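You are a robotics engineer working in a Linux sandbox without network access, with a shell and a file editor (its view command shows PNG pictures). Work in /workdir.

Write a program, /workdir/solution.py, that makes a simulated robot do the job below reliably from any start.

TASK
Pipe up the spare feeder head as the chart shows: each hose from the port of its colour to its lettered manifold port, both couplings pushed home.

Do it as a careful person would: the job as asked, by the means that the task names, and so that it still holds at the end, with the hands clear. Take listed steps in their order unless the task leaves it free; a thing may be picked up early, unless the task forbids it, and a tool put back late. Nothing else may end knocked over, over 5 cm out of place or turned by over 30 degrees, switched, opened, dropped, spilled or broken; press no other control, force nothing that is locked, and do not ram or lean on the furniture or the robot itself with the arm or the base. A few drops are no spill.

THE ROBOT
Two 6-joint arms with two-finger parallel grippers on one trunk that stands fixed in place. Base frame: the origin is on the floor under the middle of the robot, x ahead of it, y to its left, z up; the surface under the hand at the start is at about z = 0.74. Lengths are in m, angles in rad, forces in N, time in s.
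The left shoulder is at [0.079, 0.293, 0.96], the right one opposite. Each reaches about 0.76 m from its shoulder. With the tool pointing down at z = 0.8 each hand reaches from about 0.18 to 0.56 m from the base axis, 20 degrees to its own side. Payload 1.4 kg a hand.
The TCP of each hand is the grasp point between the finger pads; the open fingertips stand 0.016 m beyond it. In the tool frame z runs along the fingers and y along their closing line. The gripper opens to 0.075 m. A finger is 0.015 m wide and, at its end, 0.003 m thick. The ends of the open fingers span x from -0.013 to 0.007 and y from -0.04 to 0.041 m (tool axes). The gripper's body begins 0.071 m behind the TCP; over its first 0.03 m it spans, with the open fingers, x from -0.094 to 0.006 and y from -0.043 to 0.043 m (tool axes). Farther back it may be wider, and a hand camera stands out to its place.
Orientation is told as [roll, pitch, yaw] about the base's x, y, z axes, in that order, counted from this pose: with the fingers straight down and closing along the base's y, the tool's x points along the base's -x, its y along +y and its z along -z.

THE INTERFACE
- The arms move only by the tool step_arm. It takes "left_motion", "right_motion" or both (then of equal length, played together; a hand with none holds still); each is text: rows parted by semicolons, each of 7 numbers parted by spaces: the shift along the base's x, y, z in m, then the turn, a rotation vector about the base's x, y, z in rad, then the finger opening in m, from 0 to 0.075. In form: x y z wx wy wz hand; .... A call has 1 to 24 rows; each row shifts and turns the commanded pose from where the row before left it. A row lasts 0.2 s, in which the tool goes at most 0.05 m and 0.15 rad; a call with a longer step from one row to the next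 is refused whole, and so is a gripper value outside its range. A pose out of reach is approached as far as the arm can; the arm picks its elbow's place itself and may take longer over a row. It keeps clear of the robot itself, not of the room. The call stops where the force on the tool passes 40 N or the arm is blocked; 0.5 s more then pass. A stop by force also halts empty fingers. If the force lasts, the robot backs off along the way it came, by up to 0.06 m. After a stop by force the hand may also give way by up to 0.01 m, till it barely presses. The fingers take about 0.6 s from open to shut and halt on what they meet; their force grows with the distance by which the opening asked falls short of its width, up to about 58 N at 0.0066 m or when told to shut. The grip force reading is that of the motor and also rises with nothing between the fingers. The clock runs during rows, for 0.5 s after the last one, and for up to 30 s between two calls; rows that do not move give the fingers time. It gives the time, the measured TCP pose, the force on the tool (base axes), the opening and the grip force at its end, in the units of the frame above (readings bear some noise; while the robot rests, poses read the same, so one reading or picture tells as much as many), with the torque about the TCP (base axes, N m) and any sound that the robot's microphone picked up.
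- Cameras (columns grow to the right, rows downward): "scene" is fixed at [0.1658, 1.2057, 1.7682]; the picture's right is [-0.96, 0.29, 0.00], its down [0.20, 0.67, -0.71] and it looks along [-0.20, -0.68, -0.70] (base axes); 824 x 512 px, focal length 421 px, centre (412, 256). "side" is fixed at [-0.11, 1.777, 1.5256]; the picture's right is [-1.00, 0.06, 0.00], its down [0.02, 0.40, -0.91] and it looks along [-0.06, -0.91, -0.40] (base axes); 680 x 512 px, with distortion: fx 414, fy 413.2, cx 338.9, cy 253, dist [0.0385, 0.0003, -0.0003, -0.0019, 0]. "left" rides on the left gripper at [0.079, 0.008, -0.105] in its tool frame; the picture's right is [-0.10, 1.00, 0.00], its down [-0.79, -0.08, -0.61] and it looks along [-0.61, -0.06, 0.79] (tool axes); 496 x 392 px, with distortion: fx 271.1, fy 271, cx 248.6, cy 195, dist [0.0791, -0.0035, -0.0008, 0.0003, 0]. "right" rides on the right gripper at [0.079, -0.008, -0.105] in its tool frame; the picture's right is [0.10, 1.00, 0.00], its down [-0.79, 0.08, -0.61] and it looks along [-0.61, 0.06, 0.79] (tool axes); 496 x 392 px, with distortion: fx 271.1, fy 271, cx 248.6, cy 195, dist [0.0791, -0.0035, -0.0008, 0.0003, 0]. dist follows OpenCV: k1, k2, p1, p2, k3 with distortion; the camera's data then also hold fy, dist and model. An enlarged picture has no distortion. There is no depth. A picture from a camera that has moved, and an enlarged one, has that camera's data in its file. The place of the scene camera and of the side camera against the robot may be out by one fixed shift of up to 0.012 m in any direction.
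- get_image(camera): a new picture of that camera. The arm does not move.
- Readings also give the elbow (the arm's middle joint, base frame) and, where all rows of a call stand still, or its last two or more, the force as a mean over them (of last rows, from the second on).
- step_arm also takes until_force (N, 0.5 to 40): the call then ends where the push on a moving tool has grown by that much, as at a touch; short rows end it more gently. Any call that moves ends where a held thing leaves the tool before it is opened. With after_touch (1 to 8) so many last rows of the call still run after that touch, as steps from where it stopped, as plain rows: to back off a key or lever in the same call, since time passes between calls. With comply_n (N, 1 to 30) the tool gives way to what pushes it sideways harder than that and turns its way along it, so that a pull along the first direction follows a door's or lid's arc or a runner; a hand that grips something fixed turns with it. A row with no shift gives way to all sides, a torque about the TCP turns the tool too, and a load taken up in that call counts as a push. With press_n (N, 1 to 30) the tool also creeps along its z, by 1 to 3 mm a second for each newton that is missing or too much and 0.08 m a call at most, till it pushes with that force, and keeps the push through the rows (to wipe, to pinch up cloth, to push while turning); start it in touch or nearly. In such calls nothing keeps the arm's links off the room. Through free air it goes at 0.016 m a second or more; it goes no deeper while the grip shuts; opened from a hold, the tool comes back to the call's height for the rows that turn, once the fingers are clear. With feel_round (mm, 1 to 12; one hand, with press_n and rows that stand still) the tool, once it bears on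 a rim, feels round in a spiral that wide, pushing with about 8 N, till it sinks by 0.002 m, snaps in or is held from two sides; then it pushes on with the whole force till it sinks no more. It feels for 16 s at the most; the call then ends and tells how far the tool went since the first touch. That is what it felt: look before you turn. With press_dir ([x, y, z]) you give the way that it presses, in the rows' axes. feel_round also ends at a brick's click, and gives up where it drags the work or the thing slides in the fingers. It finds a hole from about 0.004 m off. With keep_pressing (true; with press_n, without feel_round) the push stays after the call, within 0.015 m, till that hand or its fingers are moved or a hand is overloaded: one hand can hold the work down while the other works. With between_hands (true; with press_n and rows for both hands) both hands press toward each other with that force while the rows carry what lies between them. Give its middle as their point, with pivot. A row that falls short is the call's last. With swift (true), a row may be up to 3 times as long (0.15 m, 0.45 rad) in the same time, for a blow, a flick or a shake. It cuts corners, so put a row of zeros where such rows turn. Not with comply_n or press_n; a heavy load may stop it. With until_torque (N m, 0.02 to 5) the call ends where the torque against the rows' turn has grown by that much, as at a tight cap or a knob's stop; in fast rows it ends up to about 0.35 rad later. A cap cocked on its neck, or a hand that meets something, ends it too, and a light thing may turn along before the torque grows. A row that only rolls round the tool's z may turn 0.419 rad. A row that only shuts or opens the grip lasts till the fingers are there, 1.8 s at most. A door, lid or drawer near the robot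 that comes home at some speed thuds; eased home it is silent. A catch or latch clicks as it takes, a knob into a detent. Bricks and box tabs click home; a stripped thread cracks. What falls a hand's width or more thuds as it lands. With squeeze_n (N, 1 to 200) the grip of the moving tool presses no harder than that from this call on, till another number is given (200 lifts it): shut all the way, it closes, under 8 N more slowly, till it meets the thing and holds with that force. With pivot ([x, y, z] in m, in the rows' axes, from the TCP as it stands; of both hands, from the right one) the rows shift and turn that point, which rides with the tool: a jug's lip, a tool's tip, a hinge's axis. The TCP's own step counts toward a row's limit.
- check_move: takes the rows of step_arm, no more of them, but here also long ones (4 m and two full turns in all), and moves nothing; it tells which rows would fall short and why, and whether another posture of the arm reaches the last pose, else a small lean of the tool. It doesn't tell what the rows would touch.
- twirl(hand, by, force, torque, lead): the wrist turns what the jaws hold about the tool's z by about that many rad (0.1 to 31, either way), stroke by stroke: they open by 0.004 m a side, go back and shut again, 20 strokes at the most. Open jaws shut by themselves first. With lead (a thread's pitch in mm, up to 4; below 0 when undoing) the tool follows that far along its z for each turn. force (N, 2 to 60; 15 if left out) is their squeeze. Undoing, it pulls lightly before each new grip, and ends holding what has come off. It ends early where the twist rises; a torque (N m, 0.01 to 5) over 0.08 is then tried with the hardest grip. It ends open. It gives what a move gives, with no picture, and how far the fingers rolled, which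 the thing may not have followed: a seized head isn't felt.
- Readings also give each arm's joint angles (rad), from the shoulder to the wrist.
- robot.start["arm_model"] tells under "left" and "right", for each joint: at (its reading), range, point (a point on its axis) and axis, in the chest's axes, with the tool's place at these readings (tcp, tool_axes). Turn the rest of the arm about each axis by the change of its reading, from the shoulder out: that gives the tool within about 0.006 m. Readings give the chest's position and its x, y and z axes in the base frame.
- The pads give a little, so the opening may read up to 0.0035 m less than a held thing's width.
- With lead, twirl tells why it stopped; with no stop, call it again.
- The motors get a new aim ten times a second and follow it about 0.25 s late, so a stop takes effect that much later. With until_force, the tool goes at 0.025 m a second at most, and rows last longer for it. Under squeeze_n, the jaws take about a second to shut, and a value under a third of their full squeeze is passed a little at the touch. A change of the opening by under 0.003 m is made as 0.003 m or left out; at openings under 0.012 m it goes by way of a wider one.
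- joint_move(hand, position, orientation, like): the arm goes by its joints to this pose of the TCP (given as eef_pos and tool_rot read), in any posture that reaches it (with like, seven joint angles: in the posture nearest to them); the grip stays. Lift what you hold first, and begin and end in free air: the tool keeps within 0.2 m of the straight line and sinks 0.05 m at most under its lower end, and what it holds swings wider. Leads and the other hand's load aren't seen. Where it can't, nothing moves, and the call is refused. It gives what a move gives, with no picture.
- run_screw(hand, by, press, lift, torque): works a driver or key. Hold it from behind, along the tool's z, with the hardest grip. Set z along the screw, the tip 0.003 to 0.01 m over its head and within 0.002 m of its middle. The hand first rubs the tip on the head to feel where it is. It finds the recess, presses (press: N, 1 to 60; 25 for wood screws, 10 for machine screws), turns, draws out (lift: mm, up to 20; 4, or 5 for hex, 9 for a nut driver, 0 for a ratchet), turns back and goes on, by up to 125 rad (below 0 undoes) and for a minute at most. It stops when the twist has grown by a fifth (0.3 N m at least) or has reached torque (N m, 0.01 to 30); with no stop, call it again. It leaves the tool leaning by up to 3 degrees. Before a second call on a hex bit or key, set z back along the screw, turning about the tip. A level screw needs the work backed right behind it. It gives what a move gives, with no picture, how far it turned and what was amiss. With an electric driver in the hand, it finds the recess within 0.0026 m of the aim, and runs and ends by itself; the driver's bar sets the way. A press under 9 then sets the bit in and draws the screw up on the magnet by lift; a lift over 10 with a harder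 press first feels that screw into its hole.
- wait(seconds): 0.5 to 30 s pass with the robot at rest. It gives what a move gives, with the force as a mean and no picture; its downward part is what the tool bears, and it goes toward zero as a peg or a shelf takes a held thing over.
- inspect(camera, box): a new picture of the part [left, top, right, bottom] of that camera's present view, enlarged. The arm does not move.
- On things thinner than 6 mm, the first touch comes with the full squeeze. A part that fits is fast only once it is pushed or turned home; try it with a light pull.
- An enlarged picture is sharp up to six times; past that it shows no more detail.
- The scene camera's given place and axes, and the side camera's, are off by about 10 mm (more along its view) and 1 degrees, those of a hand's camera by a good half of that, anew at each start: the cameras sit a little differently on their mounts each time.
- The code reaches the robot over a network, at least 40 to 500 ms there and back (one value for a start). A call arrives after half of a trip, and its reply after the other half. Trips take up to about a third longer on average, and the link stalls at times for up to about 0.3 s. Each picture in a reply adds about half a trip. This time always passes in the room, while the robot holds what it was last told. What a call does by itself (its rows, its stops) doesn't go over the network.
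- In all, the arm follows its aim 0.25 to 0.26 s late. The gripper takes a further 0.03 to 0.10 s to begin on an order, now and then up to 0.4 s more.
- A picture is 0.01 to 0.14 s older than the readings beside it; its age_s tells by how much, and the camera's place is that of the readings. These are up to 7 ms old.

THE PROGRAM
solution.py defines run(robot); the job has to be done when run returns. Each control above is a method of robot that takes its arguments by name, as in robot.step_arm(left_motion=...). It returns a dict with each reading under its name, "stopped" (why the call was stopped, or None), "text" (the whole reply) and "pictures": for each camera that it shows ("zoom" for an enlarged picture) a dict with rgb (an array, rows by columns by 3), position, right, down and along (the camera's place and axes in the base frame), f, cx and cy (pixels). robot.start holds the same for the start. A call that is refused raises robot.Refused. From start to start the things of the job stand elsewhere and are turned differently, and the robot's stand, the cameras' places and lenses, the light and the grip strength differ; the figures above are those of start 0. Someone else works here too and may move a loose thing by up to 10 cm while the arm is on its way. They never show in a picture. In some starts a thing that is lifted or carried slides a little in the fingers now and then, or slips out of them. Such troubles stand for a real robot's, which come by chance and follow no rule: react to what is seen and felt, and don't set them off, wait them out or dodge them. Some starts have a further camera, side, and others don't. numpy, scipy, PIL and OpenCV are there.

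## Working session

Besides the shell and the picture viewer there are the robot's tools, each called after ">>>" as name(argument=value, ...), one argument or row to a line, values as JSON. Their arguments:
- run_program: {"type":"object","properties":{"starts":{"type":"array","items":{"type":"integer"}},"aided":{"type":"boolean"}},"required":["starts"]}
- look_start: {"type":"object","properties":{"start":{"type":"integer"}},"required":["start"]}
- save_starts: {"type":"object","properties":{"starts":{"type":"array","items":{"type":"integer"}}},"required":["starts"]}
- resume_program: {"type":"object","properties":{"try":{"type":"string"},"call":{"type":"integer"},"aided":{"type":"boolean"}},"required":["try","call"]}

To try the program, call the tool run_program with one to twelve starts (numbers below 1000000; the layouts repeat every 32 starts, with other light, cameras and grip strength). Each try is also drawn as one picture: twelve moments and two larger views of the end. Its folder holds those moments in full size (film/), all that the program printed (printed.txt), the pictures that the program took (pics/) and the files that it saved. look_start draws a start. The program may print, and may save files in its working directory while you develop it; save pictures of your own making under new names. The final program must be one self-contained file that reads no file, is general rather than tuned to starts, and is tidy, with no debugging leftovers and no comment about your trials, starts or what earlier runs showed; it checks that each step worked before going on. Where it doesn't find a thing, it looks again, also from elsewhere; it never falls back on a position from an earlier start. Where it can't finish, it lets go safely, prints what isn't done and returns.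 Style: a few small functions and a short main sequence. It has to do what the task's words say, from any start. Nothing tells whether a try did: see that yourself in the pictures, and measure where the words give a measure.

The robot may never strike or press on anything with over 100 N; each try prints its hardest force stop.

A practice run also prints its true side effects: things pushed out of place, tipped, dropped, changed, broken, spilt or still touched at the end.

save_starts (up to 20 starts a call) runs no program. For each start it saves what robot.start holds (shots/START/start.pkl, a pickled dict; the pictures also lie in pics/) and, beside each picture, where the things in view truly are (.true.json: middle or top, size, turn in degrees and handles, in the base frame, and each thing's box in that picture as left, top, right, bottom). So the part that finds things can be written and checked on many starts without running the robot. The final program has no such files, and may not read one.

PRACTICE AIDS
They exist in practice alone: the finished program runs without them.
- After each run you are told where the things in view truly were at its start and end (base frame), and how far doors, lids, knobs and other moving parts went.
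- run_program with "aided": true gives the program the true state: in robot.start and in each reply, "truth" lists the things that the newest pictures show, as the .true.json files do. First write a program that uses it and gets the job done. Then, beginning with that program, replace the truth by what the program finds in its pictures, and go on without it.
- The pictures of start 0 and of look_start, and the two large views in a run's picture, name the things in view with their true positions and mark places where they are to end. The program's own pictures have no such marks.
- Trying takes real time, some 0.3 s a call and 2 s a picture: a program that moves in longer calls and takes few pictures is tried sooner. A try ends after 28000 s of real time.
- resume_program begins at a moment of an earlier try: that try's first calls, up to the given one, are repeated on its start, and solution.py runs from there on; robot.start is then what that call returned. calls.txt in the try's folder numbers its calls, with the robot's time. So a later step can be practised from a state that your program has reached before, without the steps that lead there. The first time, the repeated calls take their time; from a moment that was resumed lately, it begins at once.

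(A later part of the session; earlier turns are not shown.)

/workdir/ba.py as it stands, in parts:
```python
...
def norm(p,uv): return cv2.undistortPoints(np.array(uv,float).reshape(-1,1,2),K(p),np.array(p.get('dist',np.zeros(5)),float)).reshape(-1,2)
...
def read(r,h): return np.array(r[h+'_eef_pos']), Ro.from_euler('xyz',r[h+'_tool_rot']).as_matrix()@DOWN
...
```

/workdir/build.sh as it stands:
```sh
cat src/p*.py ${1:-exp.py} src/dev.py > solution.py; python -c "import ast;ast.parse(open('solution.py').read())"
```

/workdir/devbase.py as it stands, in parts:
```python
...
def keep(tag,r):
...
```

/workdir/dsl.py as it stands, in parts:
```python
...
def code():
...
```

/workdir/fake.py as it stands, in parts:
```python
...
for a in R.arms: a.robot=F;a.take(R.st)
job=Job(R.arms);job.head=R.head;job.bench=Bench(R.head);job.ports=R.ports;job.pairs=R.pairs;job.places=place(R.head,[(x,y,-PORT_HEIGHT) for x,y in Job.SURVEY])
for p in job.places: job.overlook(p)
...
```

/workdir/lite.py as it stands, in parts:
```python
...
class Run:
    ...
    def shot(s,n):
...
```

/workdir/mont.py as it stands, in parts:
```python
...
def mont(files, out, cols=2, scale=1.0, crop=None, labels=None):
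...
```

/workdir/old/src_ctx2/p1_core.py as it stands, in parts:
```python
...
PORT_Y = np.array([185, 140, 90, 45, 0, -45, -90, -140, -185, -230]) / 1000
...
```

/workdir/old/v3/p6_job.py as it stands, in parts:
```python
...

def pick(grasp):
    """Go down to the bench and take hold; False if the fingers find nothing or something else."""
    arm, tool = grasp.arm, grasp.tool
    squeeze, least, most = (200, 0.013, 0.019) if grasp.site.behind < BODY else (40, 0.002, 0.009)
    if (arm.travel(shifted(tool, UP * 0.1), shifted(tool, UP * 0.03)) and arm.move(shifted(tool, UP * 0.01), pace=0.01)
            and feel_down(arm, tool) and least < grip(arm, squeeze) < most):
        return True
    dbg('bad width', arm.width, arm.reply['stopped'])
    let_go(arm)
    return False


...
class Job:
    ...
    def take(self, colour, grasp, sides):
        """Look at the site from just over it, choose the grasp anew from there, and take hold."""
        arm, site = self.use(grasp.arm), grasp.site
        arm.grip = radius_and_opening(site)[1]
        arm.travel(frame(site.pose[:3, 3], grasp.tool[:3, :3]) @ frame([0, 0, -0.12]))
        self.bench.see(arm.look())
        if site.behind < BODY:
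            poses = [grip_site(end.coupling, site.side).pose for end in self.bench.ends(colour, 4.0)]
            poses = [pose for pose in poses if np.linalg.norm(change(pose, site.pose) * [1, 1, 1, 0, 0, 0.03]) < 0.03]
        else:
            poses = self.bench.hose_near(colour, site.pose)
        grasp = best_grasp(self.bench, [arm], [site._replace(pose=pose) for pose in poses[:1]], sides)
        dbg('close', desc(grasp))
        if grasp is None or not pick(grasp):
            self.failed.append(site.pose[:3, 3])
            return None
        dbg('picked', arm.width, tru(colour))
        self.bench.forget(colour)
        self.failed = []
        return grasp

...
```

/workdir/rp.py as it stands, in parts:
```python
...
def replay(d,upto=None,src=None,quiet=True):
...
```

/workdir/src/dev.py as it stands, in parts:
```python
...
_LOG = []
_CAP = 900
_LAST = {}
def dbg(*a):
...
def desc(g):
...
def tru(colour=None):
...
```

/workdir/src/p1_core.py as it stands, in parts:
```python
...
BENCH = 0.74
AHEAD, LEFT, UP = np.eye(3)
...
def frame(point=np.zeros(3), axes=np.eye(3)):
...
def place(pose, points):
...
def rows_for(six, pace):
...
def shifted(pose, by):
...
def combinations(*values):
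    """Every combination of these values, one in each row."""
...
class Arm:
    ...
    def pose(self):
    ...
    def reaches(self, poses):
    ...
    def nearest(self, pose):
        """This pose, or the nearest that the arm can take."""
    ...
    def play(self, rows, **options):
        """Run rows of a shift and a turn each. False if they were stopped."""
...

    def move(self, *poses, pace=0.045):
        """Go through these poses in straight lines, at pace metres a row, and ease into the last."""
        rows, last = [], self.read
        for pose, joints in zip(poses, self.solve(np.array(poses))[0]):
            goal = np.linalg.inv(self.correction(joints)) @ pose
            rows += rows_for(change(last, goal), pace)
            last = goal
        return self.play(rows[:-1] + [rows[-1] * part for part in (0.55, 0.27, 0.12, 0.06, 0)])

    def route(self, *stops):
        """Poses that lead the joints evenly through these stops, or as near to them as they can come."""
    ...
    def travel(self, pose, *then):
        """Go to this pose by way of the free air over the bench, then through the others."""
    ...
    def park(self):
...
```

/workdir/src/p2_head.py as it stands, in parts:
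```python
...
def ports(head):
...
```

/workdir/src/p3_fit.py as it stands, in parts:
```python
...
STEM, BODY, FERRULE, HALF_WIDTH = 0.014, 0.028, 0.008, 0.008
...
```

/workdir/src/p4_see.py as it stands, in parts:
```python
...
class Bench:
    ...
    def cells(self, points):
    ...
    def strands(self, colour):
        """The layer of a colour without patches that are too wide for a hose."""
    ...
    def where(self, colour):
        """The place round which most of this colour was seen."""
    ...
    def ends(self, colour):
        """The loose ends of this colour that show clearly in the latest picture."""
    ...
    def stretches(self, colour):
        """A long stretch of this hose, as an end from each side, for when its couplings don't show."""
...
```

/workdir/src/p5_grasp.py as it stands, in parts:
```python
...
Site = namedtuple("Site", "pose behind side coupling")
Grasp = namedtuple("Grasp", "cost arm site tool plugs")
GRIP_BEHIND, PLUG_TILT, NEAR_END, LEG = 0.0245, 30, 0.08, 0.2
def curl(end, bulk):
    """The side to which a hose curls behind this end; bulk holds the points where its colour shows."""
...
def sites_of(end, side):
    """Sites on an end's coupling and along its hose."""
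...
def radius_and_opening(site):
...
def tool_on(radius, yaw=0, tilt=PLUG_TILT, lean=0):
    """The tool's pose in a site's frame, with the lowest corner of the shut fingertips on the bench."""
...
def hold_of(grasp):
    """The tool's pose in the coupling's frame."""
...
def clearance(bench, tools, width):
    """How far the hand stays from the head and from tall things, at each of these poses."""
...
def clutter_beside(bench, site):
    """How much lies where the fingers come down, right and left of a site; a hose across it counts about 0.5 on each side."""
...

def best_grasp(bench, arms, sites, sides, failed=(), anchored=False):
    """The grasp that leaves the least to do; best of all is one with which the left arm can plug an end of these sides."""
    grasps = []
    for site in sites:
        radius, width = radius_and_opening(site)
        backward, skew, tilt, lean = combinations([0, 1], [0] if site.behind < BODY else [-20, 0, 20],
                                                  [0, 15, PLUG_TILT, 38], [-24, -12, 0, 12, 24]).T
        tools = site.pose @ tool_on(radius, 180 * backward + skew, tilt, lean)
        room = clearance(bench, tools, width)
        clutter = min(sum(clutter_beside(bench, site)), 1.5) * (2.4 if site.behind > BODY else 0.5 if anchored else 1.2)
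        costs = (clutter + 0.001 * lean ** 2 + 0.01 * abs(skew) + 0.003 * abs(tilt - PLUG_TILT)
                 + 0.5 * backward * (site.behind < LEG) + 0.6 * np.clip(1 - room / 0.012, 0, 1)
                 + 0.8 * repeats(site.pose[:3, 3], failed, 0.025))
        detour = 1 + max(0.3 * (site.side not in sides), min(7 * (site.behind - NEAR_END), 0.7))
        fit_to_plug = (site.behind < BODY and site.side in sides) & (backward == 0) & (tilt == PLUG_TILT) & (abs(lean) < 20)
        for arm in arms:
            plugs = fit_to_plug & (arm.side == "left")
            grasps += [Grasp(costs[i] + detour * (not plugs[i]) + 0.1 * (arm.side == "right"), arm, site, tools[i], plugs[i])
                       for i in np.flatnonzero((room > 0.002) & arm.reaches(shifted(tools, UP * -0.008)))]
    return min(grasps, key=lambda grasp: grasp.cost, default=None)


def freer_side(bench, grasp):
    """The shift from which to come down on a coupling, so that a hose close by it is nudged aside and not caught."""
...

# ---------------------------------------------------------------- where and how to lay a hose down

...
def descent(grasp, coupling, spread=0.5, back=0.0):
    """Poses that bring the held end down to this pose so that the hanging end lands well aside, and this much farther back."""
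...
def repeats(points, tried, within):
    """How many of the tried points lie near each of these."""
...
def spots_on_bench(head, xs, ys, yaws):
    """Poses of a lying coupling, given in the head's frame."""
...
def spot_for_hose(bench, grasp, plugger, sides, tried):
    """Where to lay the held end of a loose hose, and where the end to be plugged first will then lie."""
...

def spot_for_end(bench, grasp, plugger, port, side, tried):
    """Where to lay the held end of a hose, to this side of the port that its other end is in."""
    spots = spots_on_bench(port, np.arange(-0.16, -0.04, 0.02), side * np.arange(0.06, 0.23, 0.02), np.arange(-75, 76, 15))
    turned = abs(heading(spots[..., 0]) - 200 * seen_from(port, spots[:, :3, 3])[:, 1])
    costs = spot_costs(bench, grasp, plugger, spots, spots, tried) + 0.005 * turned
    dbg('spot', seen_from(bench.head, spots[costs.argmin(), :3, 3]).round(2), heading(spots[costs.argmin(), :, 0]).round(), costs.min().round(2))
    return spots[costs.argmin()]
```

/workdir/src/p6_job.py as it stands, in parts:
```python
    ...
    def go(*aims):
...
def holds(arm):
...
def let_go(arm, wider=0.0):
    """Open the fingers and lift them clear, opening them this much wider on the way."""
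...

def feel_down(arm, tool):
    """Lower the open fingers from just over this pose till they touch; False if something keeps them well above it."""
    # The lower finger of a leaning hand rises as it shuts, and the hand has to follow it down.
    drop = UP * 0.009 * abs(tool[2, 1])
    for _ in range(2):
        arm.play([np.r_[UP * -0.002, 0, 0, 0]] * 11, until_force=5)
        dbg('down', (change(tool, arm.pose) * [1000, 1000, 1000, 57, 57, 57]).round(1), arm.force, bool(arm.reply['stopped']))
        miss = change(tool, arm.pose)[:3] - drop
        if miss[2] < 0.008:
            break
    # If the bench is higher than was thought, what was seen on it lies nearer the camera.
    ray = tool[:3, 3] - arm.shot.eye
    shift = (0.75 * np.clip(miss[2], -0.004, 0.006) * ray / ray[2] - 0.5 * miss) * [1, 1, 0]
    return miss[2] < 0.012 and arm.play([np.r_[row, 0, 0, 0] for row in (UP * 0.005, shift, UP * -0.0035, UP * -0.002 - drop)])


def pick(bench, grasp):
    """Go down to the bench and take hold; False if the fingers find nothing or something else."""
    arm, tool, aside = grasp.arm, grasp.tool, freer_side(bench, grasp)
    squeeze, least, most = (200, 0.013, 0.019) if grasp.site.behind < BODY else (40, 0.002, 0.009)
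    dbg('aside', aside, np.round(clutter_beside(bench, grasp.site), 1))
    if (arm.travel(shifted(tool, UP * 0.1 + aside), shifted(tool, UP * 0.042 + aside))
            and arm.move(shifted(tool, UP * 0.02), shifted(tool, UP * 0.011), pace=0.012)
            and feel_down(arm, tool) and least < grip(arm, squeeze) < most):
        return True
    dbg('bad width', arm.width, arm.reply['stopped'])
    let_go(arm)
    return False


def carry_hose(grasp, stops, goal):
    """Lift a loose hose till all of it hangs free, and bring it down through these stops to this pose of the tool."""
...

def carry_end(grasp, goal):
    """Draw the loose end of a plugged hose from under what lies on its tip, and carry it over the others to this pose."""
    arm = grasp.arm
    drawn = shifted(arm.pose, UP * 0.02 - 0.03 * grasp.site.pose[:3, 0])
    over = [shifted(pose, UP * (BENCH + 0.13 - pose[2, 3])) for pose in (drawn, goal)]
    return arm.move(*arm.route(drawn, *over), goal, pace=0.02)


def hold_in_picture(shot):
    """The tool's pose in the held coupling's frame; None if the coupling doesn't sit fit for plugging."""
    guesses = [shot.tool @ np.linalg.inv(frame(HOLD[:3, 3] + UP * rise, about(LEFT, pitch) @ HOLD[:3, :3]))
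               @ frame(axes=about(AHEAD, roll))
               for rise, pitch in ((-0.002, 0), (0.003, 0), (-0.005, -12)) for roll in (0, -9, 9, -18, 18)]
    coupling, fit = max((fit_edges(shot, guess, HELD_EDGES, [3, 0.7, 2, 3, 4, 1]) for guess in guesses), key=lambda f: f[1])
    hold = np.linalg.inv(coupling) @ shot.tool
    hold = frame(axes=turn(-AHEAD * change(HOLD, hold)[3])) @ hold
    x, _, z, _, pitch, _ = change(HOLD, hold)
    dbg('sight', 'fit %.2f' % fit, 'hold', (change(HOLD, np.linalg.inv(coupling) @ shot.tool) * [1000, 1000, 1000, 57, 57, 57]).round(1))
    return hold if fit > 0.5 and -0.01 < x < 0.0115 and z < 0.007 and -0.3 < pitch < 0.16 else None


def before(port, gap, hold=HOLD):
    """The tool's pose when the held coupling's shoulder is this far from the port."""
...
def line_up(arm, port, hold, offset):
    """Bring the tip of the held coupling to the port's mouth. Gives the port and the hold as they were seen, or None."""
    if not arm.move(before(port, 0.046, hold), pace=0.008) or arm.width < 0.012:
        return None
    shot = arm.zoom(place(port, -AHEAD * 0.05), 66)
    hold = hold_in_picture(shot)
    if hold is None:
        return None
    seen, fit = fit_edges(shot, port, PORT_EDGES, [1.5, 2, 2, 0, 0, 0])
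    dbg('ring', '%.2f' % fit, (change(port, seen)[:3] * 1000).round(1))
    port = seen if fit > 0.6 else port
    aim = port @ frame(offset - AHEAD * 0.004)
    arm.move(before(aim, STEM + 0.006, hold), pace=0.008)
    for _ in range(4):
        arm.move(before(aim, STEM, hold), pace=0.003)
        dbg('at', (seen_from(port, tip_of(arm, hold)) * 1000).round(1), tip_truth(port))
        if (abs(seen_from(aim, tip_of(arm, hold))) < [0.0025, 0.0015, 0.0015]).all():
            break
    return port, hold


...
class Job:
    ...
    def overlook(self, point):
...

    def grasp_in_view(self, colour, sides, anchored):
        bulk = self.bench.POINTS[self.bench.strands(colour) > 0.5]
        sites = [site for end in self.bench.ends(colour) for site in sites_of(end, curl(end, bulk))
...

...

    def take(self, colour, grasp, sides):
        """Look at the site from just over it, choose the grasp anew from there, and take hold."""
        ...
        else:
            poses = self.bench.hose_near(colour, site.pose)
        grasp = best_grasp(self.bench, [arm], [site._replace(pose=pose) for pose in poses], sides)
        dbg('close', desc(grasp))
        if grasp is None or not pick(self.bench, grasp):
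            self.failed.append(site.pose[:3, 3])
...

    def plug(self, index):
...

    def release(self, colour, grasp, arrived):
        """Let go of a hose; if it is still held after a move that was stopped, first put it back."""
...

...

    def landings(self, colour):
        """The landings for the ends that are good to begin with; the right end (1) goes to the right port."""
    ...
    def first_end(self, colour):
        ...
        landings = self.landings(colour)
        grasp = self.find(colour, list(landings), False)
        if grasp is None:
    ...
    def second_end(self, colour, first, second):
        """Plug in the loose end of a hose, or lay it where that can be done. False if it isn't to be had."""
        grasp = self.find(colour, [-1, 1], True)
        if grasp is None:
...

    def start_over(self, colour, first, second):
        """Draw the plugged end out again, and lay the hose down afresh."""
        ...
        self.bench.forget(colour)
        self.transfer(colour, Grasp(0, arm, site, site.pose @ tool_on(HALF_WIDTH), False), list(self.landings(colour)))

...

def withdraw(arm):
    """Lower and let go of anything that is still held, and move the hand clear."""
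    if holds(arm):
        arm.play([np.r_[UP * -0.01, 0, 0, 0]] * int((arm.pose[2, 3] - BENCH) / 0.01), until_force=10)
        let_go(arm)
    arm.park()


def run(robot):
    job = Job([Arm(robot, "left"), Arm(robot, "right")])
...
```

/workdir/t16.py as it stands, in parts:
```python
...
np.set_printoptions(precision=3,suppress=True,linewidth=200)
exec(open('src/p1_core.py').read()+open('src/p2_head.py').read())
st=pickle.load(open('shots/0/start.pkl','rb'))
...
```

```bash
cd /workdir && python - <<'EOF'
def edit(p,pairs):
    s=open(p).read()
    for a,b in pairs:
        if isinstance(a,tuple):
            i=s.index(a[0]);j=s.index(a[1],i);s=s[:i]+b+s[j:]
        else:
            assert s.count(a)==1,(a,s.count(a));s=s.replace(a,b)
    open(p,'w').write(s)
edit('src/p1_core.py',[('def move(self, *poses, pace=0.045):','def move(self, *poses, pace=0.045, **options):'),
 ('for part in (0.55, 0.27, 0.12, 0.06, 0)])','for part in (0.55, 0.27, 0.12, 0.06, 0)], **options)')])
edit('src/p5_grasp.py',[
('Grasp = namedtuple("Grasp", "cost arm site tool plugs")','''# A way to take hold: the tool's pose, the shift from which it comes down, and whether the hold is fit for plugging.
Grasp = namedtuple("Grasp", "cost arm site tool aside plugs")'''),
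(('def best_grasp','# ---------------------------------------------------------------- where and how to lay'),'''def best_grasp(bench, arms, sites, sides, failed, anchored):
    """The grasp that leaves the least to do; best of all is one with which the left arm can plug an end of these sides."""
    grasps = []
    for site in sites:
        radius, width = radius_and_opening(site)
        backward, skew, tilt, lean = combinations([0, 1], [0] if site.behind < BODY else [-20, 0, 20],
                                                  [0, 15, PLUG_TILT, 38], [-24, -12, 0, 12, 24]).T
        tools = site.pose @ tool_on(radius, 180 * backward + skew, tilt, lean)
        room = clearance(bench, tools, width)
        # Coming down on a coupling from its freer side nudges a hose that lies close by out of the way.
        right, left = clutter_beside(bench, site)
        aside = 0.025 * np.sign(right - left) * site.pose[:3, 1]
        nudges = ((site.behind < BODY and abs(right - left) > 0.3)
                  & (clearance(bench, shifted(tools, UP * 0.035 + aside), width) > 0.004))
        clutter = np.minimum(right + left - 0.65 * abs(right - left) * nudges * anchored, 1.5)
        costs = (clutter * (1.2 if site.behind < BODY else 2.4) + 0.001 * lean ** 2 + 0.01 * abs(skew)
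                 + 0.003 * abs(tilt - PLUG_TILT) + 0.5 * backward * (site.behind < LEG)
                 + 0.6 * np.clip(1 - room / 0.012, 0, 1) + 0.8 * repeats(site.pose[:3, 3], failed, 0.025))
        detour = 1 + max(0.3 * (site.side not in sides), min(7 * (site.behind - NEAR_END), 0.7))
        fit_to_plug = (site.behind < BODY and site.side in sides) & (backward == 0) & (tilt == PLUG_TILT) & (abs(lean) < 20)
        for arm in arms:
            plugs = fit_to_plug & (arm.side == "left")
            totals = costs + detour * ~plugs + 0.1 * (arm.side == "right")
            grasps += [Grasp(totals[i], arm, site, tools[i], aside * nudges[i], plugs[i])
                       for i in np.flatnonzero((room > 0.002) & arm.reaches(shifted(tools, UP * -0.008)))]
    return min(grasps, key=lambda grasp: grasp.cost, default=None)


'''),
(('def spot_for_end','    turned = abs'),'''def spot_for_end(bench, grasp, plugger, first, second, tried):
    """Where to lay the held end of a hose that is plugged into the first port; not past a plugged port beyond the second."""
    port, side = bench.head @ frame(LEFT * PORT_Y[first]), np.sign(first - second)
    beyond = [side * (PORT_Y[index] - PORT_Y[first]) - 0.035 for index in bench.plugged if side * (second - index) > 0]
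    spots = spots_on_bench(port, np.arange(-0.16, -0.04, 0.02), side * np.arange(0.06, min([0.23, *beyond]), 0.02),
                           np.arange(-75, 76, 15))
'''),
])
edit('src/p6_job.py',[
('''def pick(bench, grasp):''','''def pick(grasp):'''),
('''    arm, tool, aside = grasp.arm, grasp.tool, freer_side(bench, grasp)
    squeeze, least, most = (200, 0.013, 0.019) if grasp.site.behind < BODY else (40, 0.002, 0.009)
    dbg('aside', aside, np.round(clutter_beside(bench, grasp.site), 1))
''','''    arm, tool, aside = grasp.arm, grasp.tool, grasp.aside
    squeeze, least, most = (200, 0.0143, 0.0185) if grasp.site.behind < BODY else (40, 0.002, 0.0063)
    dbg('aside', aside, np.round(clutter_beside(_LAST['job'].bench, grasp.site), 1))
'''),
('not pick(self.bench, grasp)','not pick(grasp)'),
(('def carry_end','def hold_in_picture'),'''def carry_end(grasp, goal):
    """Draw the loose end of a plugged hose from under what lies on its tip, and carry it over the others to this pose.

    False if it is caught on the way.
    """
    arm = grasp.arm
    drawn = shifted(arm.pose, UP * 0.02 - 0.03 * (arm.pose @ np.linalg.inv(hold_of(grasp)))[:3, 0])
    over = [shifted(pose, UP * (BENCH + 0.13 - pose[2, 3])) for pose in (drawn, goal)]
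    ran = arm.move(*arm.route(drawn, *over), goal, pace=0.03, until_force=10)
    dbg('carried', ran, arm.force, arm.sounds)
    return ran


'''),
('''def feel_down(arm, tool):''','''def put_down(arm):
    """Lower what is held till it touches something or is on the bench, and let go."""
    if holds(arm):
        arm.play(rows_for(np.r_[UP * min(BENCH + 0.022 - arm.pose[2, 3], 0), 0, 0, 0], 0.01), until_force=6)
    let_go(arm)


def feel_down(arm, tool):'''),
('''    if not arm.move(before(port, 0.046, hold), pace=0.008) or arm.width < 0.012:''',
'''    # The picture is taken after a step forward, so that the joints' play lies as it will at the port.
    if not arm.move(before(port, 0.066, hold), before(port, 0.046, hold), pace=0.008) or arm.width < 0.012:'''),
(('    def grasp_in_view','    def take(self'),'''    def anchored(self, colour):
        return not self.bench.plugged.isdisjoint(self.pairs[colour])

    def choose(self, colour, arms, sites, sides):
        """The best grasp at these sites. Rather than reach in among the plugged hoses, it is better to start over."""
        grasp = best_grasp(self.bench, arms, sites, sides, self.failed, self.anchored(colour))
        if grasp and self.anchored(colour) and grasp.cost > 1.5 + 0.15 * len(self.tried):
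            dbg('too costly', desc(grasp))
            return None
        return grasp

    def grasp_in_view(self, colour, sides):
        bulk = self.bench.POINTS[self.bench.strands(colour) > 0.5]
        sites = [site for end in self.bench.ends(colour) for site in sites_of(end, curl(end, bulk))]
        if self.anchored(colour):
            return self.choose(colour, self.arms, [site for site in sites if site.behind < NEAR_END], sides)
        grasp = self.choose(colour, self.arms, sites, sides)
        if grasp and grasp.cost < 2.3:
            return grasp
        sites += [site for end in self.bench.stretches(colour) for site in sites_of(end, curl(end, bulk))
                  if site.behind > NEAR_END]
        return self.choose(colour, self.arms, sites, sides)

    def find(self, colour, sides):
        """The best grasp on what is loose of this hose: looks where it should be, then elsewhere."""
        point = self.expected.pop(colour) if colour in self.expected else self.bench.where(colour)
        others = sorted(self.places, key=lambda other: np.linalg.norm(other - point))
        for point in [point, *others[:2 if self.anchored(colour) else None]]:
            self.overlook(point)
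            grasp = self.grasp_in_view(colour, sides)
            dbg('find', colour, sides, self.bench.shot.arm.side, point, desc(grasp), tru(colour))
            if grasp:
                return grasp
        return None

'''),
('grasp = best_grasp(self.bench, [arm], [site._replace(pose=pose) for pose in poses], sides)','grasp = self.choose(colour, [arm], [site._replace(pose=pose) for pose in poses], sides)'),
(('    def release(self','    def landings('),'''    def release(self, colour, arm, arrived):
        """Let go of a hose, at the place meant for it or wherever it has got to."""
        dbg('set down', arrived, arm.width, str(arm.reply['stopped'])[:100], tru(colour))
        self.expected[colour] = np.r_[arm.pose[:2, 3], BENCH]
        if arrived:
            let_go(arm, wider=0.03)
        else:
            put_down(arm)

    def transfer(self, colour, grasp, sides):
        """Lay the held hose where an end of one of these sides can be taken for plugging, or else put it back."""
        arm = grasp.arm
        spot, wanted = spot_for_hose(self.bench, grasp, self.plugger, sides, self.tried)
        self.tried.append(spot[:3, 3])
        arrived = holds(arm) and carry_hose(grasp, descent(grasp, spot), shifted(spot @ hold_of(grasp), UP * 0.005))
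        if holds(arm) and not arrived:
            arm.travel(shifted(grasp.tool, UP * 0.02))
        self.release(colour, arm, arrived)
        if arrived:
            self.expected[colour] = place(wanted, -AHEAD * 0.04)

'''),
('self.find(colour, list(landings), False)','self.find(colour, list(landings))'),
(('        grasp = self.find(colour, [-1, 1], True)','    def start_over'),'''        grasp = self.find(colour, [-1, 1])
        if grasp is None:
            return False
        self.expected[colour] = grasp.site.pose[:3, 3]
        grasp = self.take(colour, grasp, [-1, 1])
        if grasp is None:
            return True
        if grasp.plugs and not carry_end(grasp, before(self.ports[second], 0.033)):
            self.release(colour, grasp.arm, False)
        elif not (grasp.plugs and self.plug(second)):
            spot = spot_for_end(self.bench, grasp, self.plugger, first, second, self.tried)
            self.tried.append(spot[:3, 3])
            goal = grasp.arm.nearest(shifted(spot @ hold_of(grasp), UP * 0.005))
            self.release(colour, grasp.arm, holds(grasp.arm) and carry_end(grasp, goal))
        return True

'''),
('Grasp(0, arm, site, site.pose @ tool_on(HALF_WIDTH), False)','Grasp(0, arm, site, site.pose @ tool_on(HALF_WIDTH), np.zeros(3), False)'),
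(('def withdraw','def run('),'''def withdraw(arm):
    """Put down anything that is still held, and move the hand clear."""
    if holds(arm):
        put_down(arm)
    arm.park()


'''),
])
EOF
sh build.sh; cat lite.py dsl.py; sed -i "s/^job=Job(R.arms);/job=Job(R.arms);G['_LAST']['job']=job;/" fake.py; python fake.py
```

```text
"""calibration of a run (cached), and its shots made with the present source"""
import pickle,os,re,types,numpy as np,cv2,lg,dsl,rp
from mont import mont
def events(run):
    for l in open(lg.full(run)+'/dbg.txt'):
        m=re.match(r'\[(\d+)\] (\w+)(.*)',l)
        if m: yield int(m[1]),m[2],m[3]
def calib(run):
    f='ds/cal_%s.pkl'%run
    if not os.path.exists(f):
        n=next(n for n,k,r in events(run) if k=='chart')
        G,S,keep,L=rp.replay(run,n)
        j=keep['Job'];pickle.dump((j.head,[(a.offsets,a.mount,a.play_angle,a.tint) for a in j.arms],j.pairs),open(f,'wb'))
    return pickle.load(open(f,'rb'))
class Run:
    def __init__(s,run,G=None):
        s.G=G=G or dsl.code();s.name=run;s.head,cal,s.pairs=calib(run);s.st,s.L=lg.load(run);s.ev=list(events(run))
        rb=types.SimpleNamespace(start=s.st);s.arms=[G['Arm'](rb,h) for h in('left','right')]
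        for a,c in zip(s.arms,cal): a.offsets,a.mount,a.play_angle,a.tint=c
        s.ports=s.head@G['frame'](np.outer(G['PORT_Y'],G['LEFT']))
    def at(s,n):
        r=next(e[2] for e in s.L[n-1::-1] if 'left_eef_pos' in e[2])
        for a in s.arms: a.take(r)
    def shot(s,n):
        s.at(n);_,k,r=s.L[n-1];p=list(r['pictures'].values())[0]
        sh=s.G['Shot'](s.arms[k['camera']=='right'],{**p,'rgb':lg.img(p)});sh.truth=r.get('truth');return sh
if __name__=='__main__':
    import sys
    for r in sys.argv[1:]: calib(r)
import pickle,glob,types,numpy as np,cv2,os,subprocess
from mont import mont
np.set_printoptions(precision=3,suppress=True,linewidth=200)
def code():
    src=''.join(open(f).read() for f in sorted(glob.glob('src/p*.py')))
    G={'dbg':lambda*a:0};exec(compile(src,'src','exec'),G);return G
def items(kind,pat='*'):
    for f in sorted(glob.glob('ds/%s.pkl'%pat)):
        for e in pickle.load(open(f,'rb')):
            if e['kind']==kind: yield e
def shot(G,e):
    s=G['Shot'].__new__(G['Shot']);s.rgb=cv2.imdecode(np.frombuffer(e['png'],np.uint8),1).astype(np.float32)
    for k in ('focal','centre','dist','pose','tool','width'): setattr(s,k,e[k])
    s.eye=s.pose[:3,3];s.arm=types.SimpleNamespace(tint=e['tint'],side=e['side']);return s
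def draw(s,pose,edges,G,im=None,col=(255,0,255),k=2):
    if im is None: im=cv2.resize(np.uint8(s.rgb),None,fx=k,fy=k)
    for a,b in s.pixels(G['place'](pose,edges))*k+(k-1)/2: cv2.line(im,tuple(np.int32(a*16)),tuple(np.int32(b*16)),col,1,cv2.LINE_AA,4)
    return im
first 20 160
second 27 219
over 38 359
True 90 510
secure 186 1498
fail white
fail blue
fail white
fail white
['white'] 186
```

```bash
cd /workdir && cat rp.py; nproc
```

```text
"""offline replay: runs solution code against a log; keeps all Shots by call number"""
import pickle,numpy as np,cv2,glob,os,sys
from lg import full
from mont import mont
np.set_printoptions(precision=4,suppress=True,linewidth=200)
class End(BaseException): pass
def replay(d,upto=None,src=None,quiet=True):
    d=full(d);st,L=pickle.load(open(d+'/log.pkl','rb'))
    code=open(src or d+'/solution.py').read()
    code=code[:code.index('# ================= DEV ONLY')]
    G={};log=[];last={}
    def un(y):
        x=dict(y);x['pictures']={c:{**p,'rgb':cv2.imdecode(np.frombuffer(p['png'],np.uint8),1)} for c,p in y.get('pictures',{}).items()};return x
    class R:
        start=un(st)
        class Refused(Exception): pass
        def __getattr__(s,n):
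            def call(**k):
                if len(log)>=(upto or len(L)): raise End()
                e=L[len(log)]
                if e[0]!=n: print('diverged',len(log)+1,e[0],n); raise End()
                log.append(e);x=un(e[2]);last.update(x);return x
            return call
    import pickle as _pk
    G.update(desc=lambda *a:"",tru=lambda *a:"",tip_truth=lambda *a:"",dbg=(lambda *a:None) if quiet else (lambda *a:print('[%d]'%len(log),*a)),_LAST=last,_LOG=log,_pk=_pk)
    exec(compile(code,d+'/solution.py','exec'),G)
    S={};keep={}
    for cname in ('Calibration','Job'):
        if cname in G:
            def wrap(cname=cname,old=G[cname].__init__):
                def init(s,*a,**k): keep[cname]=s;old(s,*a,**k)
                return init
            G[cname].__init__=wrap()
    old=G['Shot'].__init__
    def init(s,*a,**k): old(s,*a,**k);S[len(log)]=s if not os.environ.get("LEAN") else None;s.truth=log[-1][2].get('truth');s.width=s.arm.width
    G['Shot'].__init__=init
    try: G['run'](R())
    except End: pass
    except Exception as e: print('replay exception',repr(e))
    G['Shot'].__init__=old
    return G,S,keep,L
2
```

```bash
cd /workdir && sed -i 's/^def replay(d,upto=None,src=None,quiet=True):/def replay(d,upto=None,src=None,quiet=True,hook=None):/; s/^    S={};keep={}$/    S={};keep={}\n    if hook: hook(G,keep,log)/' rp.py && cat > t56.py <<'EOF'
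import sys,os,rp,dsl,numpy as np
os.environ['LEAN']='1'
N=dsl.code()
def d(g): return 'None' if g is None else '%s%d c%.2f%s%s'%(g.arm.side[0],g.site.behind*1000,g.cost,'P'*int(g.plugs),'/'*int(hasattr(g,'aside') and abs(g.aside).max()>0))
def hook(G,keep,log):
    old=G['best_grasp'];st={'anch':False}
    def bg(bench,arms,sites,sides,failed=(),anchored=False):
        g=old(bench,arms,sites,sides,failed,anchored);job=keep['Job']
        if len(arms)==2: st['anch']=anchored
        if st['anch'] and g is not None:
            n=N['best_grasp'](bench,arms,sites,sides,job.failed,True);lim=1.5+0.15*len(job.tried)
            if n.cost>lim or n.plugs!=g.plugs or n.site.behind!=g.site.behind or n.cost>1.2: out.append('%d%s %s>%s%s'%(len(log),'fc'[len(arms)==1],d(g),d(n),' REJ'*int(n.cost>lim)))
        return g
    G['best_grasp']=bg
    olds=G['spot_for_end']
    def sp(bench,grasp,plugger,port,side,tried):
        s=olds(bench,grasp,plugger,port,side,tried);job=keep['Job']
        first=int(np.argmin([np.abs(p-port).max() for p in job.ports]));second=[i for p in job.pairs.values() if first in p for i in p if i!=first][0]
        n=N['spot_for_end'](bench,grasp,plugger,first,second,tried)
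        f=lambda s:'%d,%d,%d'%(*np.rint(N['seen_from'](port,s[:3,3])[:2]*[100,100*side]),side*N['heading'](s[:,0]))
        if f(s)!=f(n): out.append('%d spot(%d) %s>%s'%(len(log),first,f(s),f(n)))
        return s
    G['spot_for_end']=sp
for r in sys.argv[1:]:
    out=[];rp.replay(r,hook=hook);print(r[-2:],' | '.join(out),flush=True)
EOF
export OMP_NUM_THREADS=1; (python t56.py 033_start48 033_start49 033_start50 033_start51 033_start52 033_start56 > /tmp/o1 2>&1 &  python t56.py 033_start54 033_start55 033_start59 033_start57 033_start58 > /tmp/o2 2>&1; wait); cat /tmp/o1 /tmp/o2
```

```text
All five hoses are piped up.
48 416 spot(6) -16,22,75>-16,10,75 | 430c l24 c3.56>l24 c2.57/ REJ | 435 spot(6) -14,16,45>-14,10,45
All five hoses are piped up.
49 477 spot(6) -16,22,75>-16,10,75 | 492 spot(6) -10,22,45>-12,10,15 | 498f l72 c1.30>l72 c1.30 | 500c l72 c3.08>l72 c3.08 REJ | 505 spot(6) -16,16,75>-16,10,75 | 511f l24 c1.16P>l24 c1.41P/ | 521 spot(6) -16,22,75>-16,10,75
All five hoses are piped up.
50 
51 351f r24 c2.46>r24 c2.42/ REJ | 355c r24 c2.78>r24 c2.39/ REJ | 371f l72 c2.65>l72 c2.65 REJ | 374c l72 c3.30>l72 c3.30 REJ | 601f l54 c1.00>l24 c0.92P/ | 603c l54 c1.84>l54 c1.84 REJ | 620c l24 c1.63P>l24 c1.28P/ | 734f l24 c1.73>l24 c2.08 REJ | 738f l54 c1.38>l54 c1.38 | 740c l54 c3.84>l54 c3.84 REJ | 749f l54 c2.10>l54 c2.10 REJ | 751c l54 c4.47>l54 c5.27 REJ | 762f l24 c1.76>l24 c2.04 REJ | 764c l24 c2.64>l24 c2.35/ REJ
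All five hoses are piped up.
52 
All five hoses are piped up.
56 
All five hoses are piped up.
54 98f l54 c1.81>l54 c1.81 REJ | 100c l54 c1.39>l54 c1.39 | 112c l72 c1.24>l72 c1.24 | 195c l54 c1.75>l54 c1.75 | 208c l54 c1.22>l54 c1.22
All five hoses are piped up.
55 438 spot(6) -16,22,76>-16,10,76 | 444f l72 c1.97>l72 c1.97 | 446c l72 c1.69>l72 c1.69 | 451 spot(6) -6,22,46>-16,10,76
59 411f l24 c0.85P>l72 c1.00 | 420f l24 c1.78P>l72 c2.18 REJ | 422c l24 c2.19P>l24 c2.99P REJ | 500 spot(6) -16,22,59>-12,6,14 | 519 spot(6) -16,16,59>-16,10,74 | 794c l54 c2.38>l54 c3.18 REJ | 818c l24 c1.30P>l24 c2.10P
All five hoses are piped up.
57 
All five hoses are piped up.
58 
```

```bash
cd /workdir && cat > t57.py <<'EOF'
import sys,os,rp,dsl,numpy as np,cv2
from mont import mont
os.environ['LEAN']='1'
N=dsl.code();I=[]
def hook(G,keep,log):
    olds=G['spot_for_end']
    def sp(bench,grasp,plugger,port,side,tried):
        s=olds(bench,grasp,plugger,port,side,tried)
        spots=np.array([N['spots_on_bench'](port,[x],[side*y],[side*h])[0] for x,y,h in ((-.16,.1,75),(-.08,.08,15),(-.06,.08,15),(-.06,.1,15),(-.05,.09,15),(-.04,.09,0))])
        tools=spots@N['hold_of'](grasp)
        print(len(log),'taken',N['taken_round'](bench,spots,0.035).round(2),'awk',sum(~plugger.reaches(spots@N['frame'](N['AHEAD']*0.01,N['about'](N['UP'],y))@N['HOLD']) for y in(-25,0,25)),'clr',(N['clearance'](bench,spots@N['HOLD'],0.034)*1000).round(),(N['clearance'](bench,tools,0.034)*1000).round(),N['spot_costs'](bench,grasp,plugger,spots,spots,[]).round(2))
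        c=bench.cells(port[:3,3]).astype(int);im=np.uint8(np.clip(bench.image*110,0,255))
        for q in spots[[0,3]]: cv2.polylines(im,[np.int32(bench.cells(N['place'](q,[[-.07,-.035,0],[.05,-.035,0],[.05,.035,0],[-.07,.035,0]])))],True,(255,0,255))
        I.append(im[max(c[0]*0+c[1]-190,0):c[1]+30,c[0]-170:c[0]+90][::-1,::-1].copy())
        return s
    G['spot_for_end']=sp
rp.replay('033_start48',436,hook=hook);rp.replay('033_start55',452,hook=hook)
mont(I,'v/a.png',4,1.4)
EOF
python t57.py
```

```text
416 taken [0.14 0.26 0.3  0.33 0.38 0.46] awk [0 0 0 0 0 0] clr [21. 17.  2. 10.  0.  0.] [21. 21. 21. 21. 21. 21.] [0.71 1.28 1.89 2.09 2.22 2.66]
435 taken [0.11 0.21 0.27 0.26 0.34 0.43] awk [0 0 0 0 0 0] clr [21. 17.  2. 10.  0.  0.] [13. 13. 13. 13. 10. -6.] [0.56 1.03 1.8  1.74 5.07 5.53]
438 taken [0.18 0.25 0.29 0.33 0.37 0.45] awk [0 0 0 0 0 0] clr [22. 17.  2. 10.  0.  0.] [22. 22. 22. 22. 22. 22.] [0.88 4.24 1.86 2.07 2.19 2.63]
451 taken [0.13 0.22 0.29 0.26 0.35 0.43] awk [0 0 0 0 0 0] clr [22. 17.  2. 10.  0.  0.] [22. 22. 22. 22. 22. 22.] [0.67 4.1  1.88 1.75 2.1  2.56]
```

View /workdir/v/a.png

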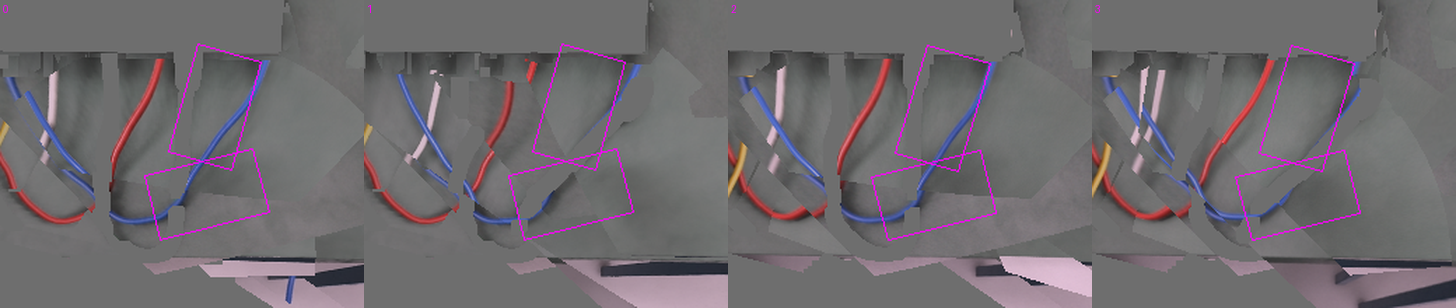

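```bash
cd /workdir && python - <<'EOF'
p='src/p5_grasp.py';s=open(p).read()
a='''    spots = spots_on_bench(port, np.arange(-0.16, -0.04, 0.02), side * np.arange(0.06, min([0.23, *beyond]), 0.02),
                           np.arange(-75, 76, 15))
'''
b='''    spots = spots_on_bench(port, np.arange(-0.1 if beyond else -0.16, -0.05, 0.02),
                           side * np.arange(0.06, min([0.23, *beyond]), 0.02), np.arange(-75, 76, 15))
'''
assert a in s;open(p,'w').write(s.replace(a,b))
EOF
export OMP_NUM_THREADS=1; (python t56.py 033_start48 > /tmp/o1 2>&1 &  python t56.py 033_start55 > /tmp/o2 2>&1; wait); cat /tmp/o1 /tmp/o2; sed -i 's/^_CAP = 900/_CAP = 118/' src/dev.py; sh build.sh
```

```text
All five hoses are piped up.
48 416 spot(6) -16,22,75>-10,6,30 | 430c l24 c3.56>l24 c2.57/ REJ | 435 spot(6) -14,16,45>-10,8,15
All five hoses are piped up.
55 438 spot(6) -16,22,76>-10,6,46 | 444f l72 c1.97>l72 c1.97 | 446c l72 c1.69>l72 c1.69 | 451 spot(6) -6,22,46>-10,10,46
```

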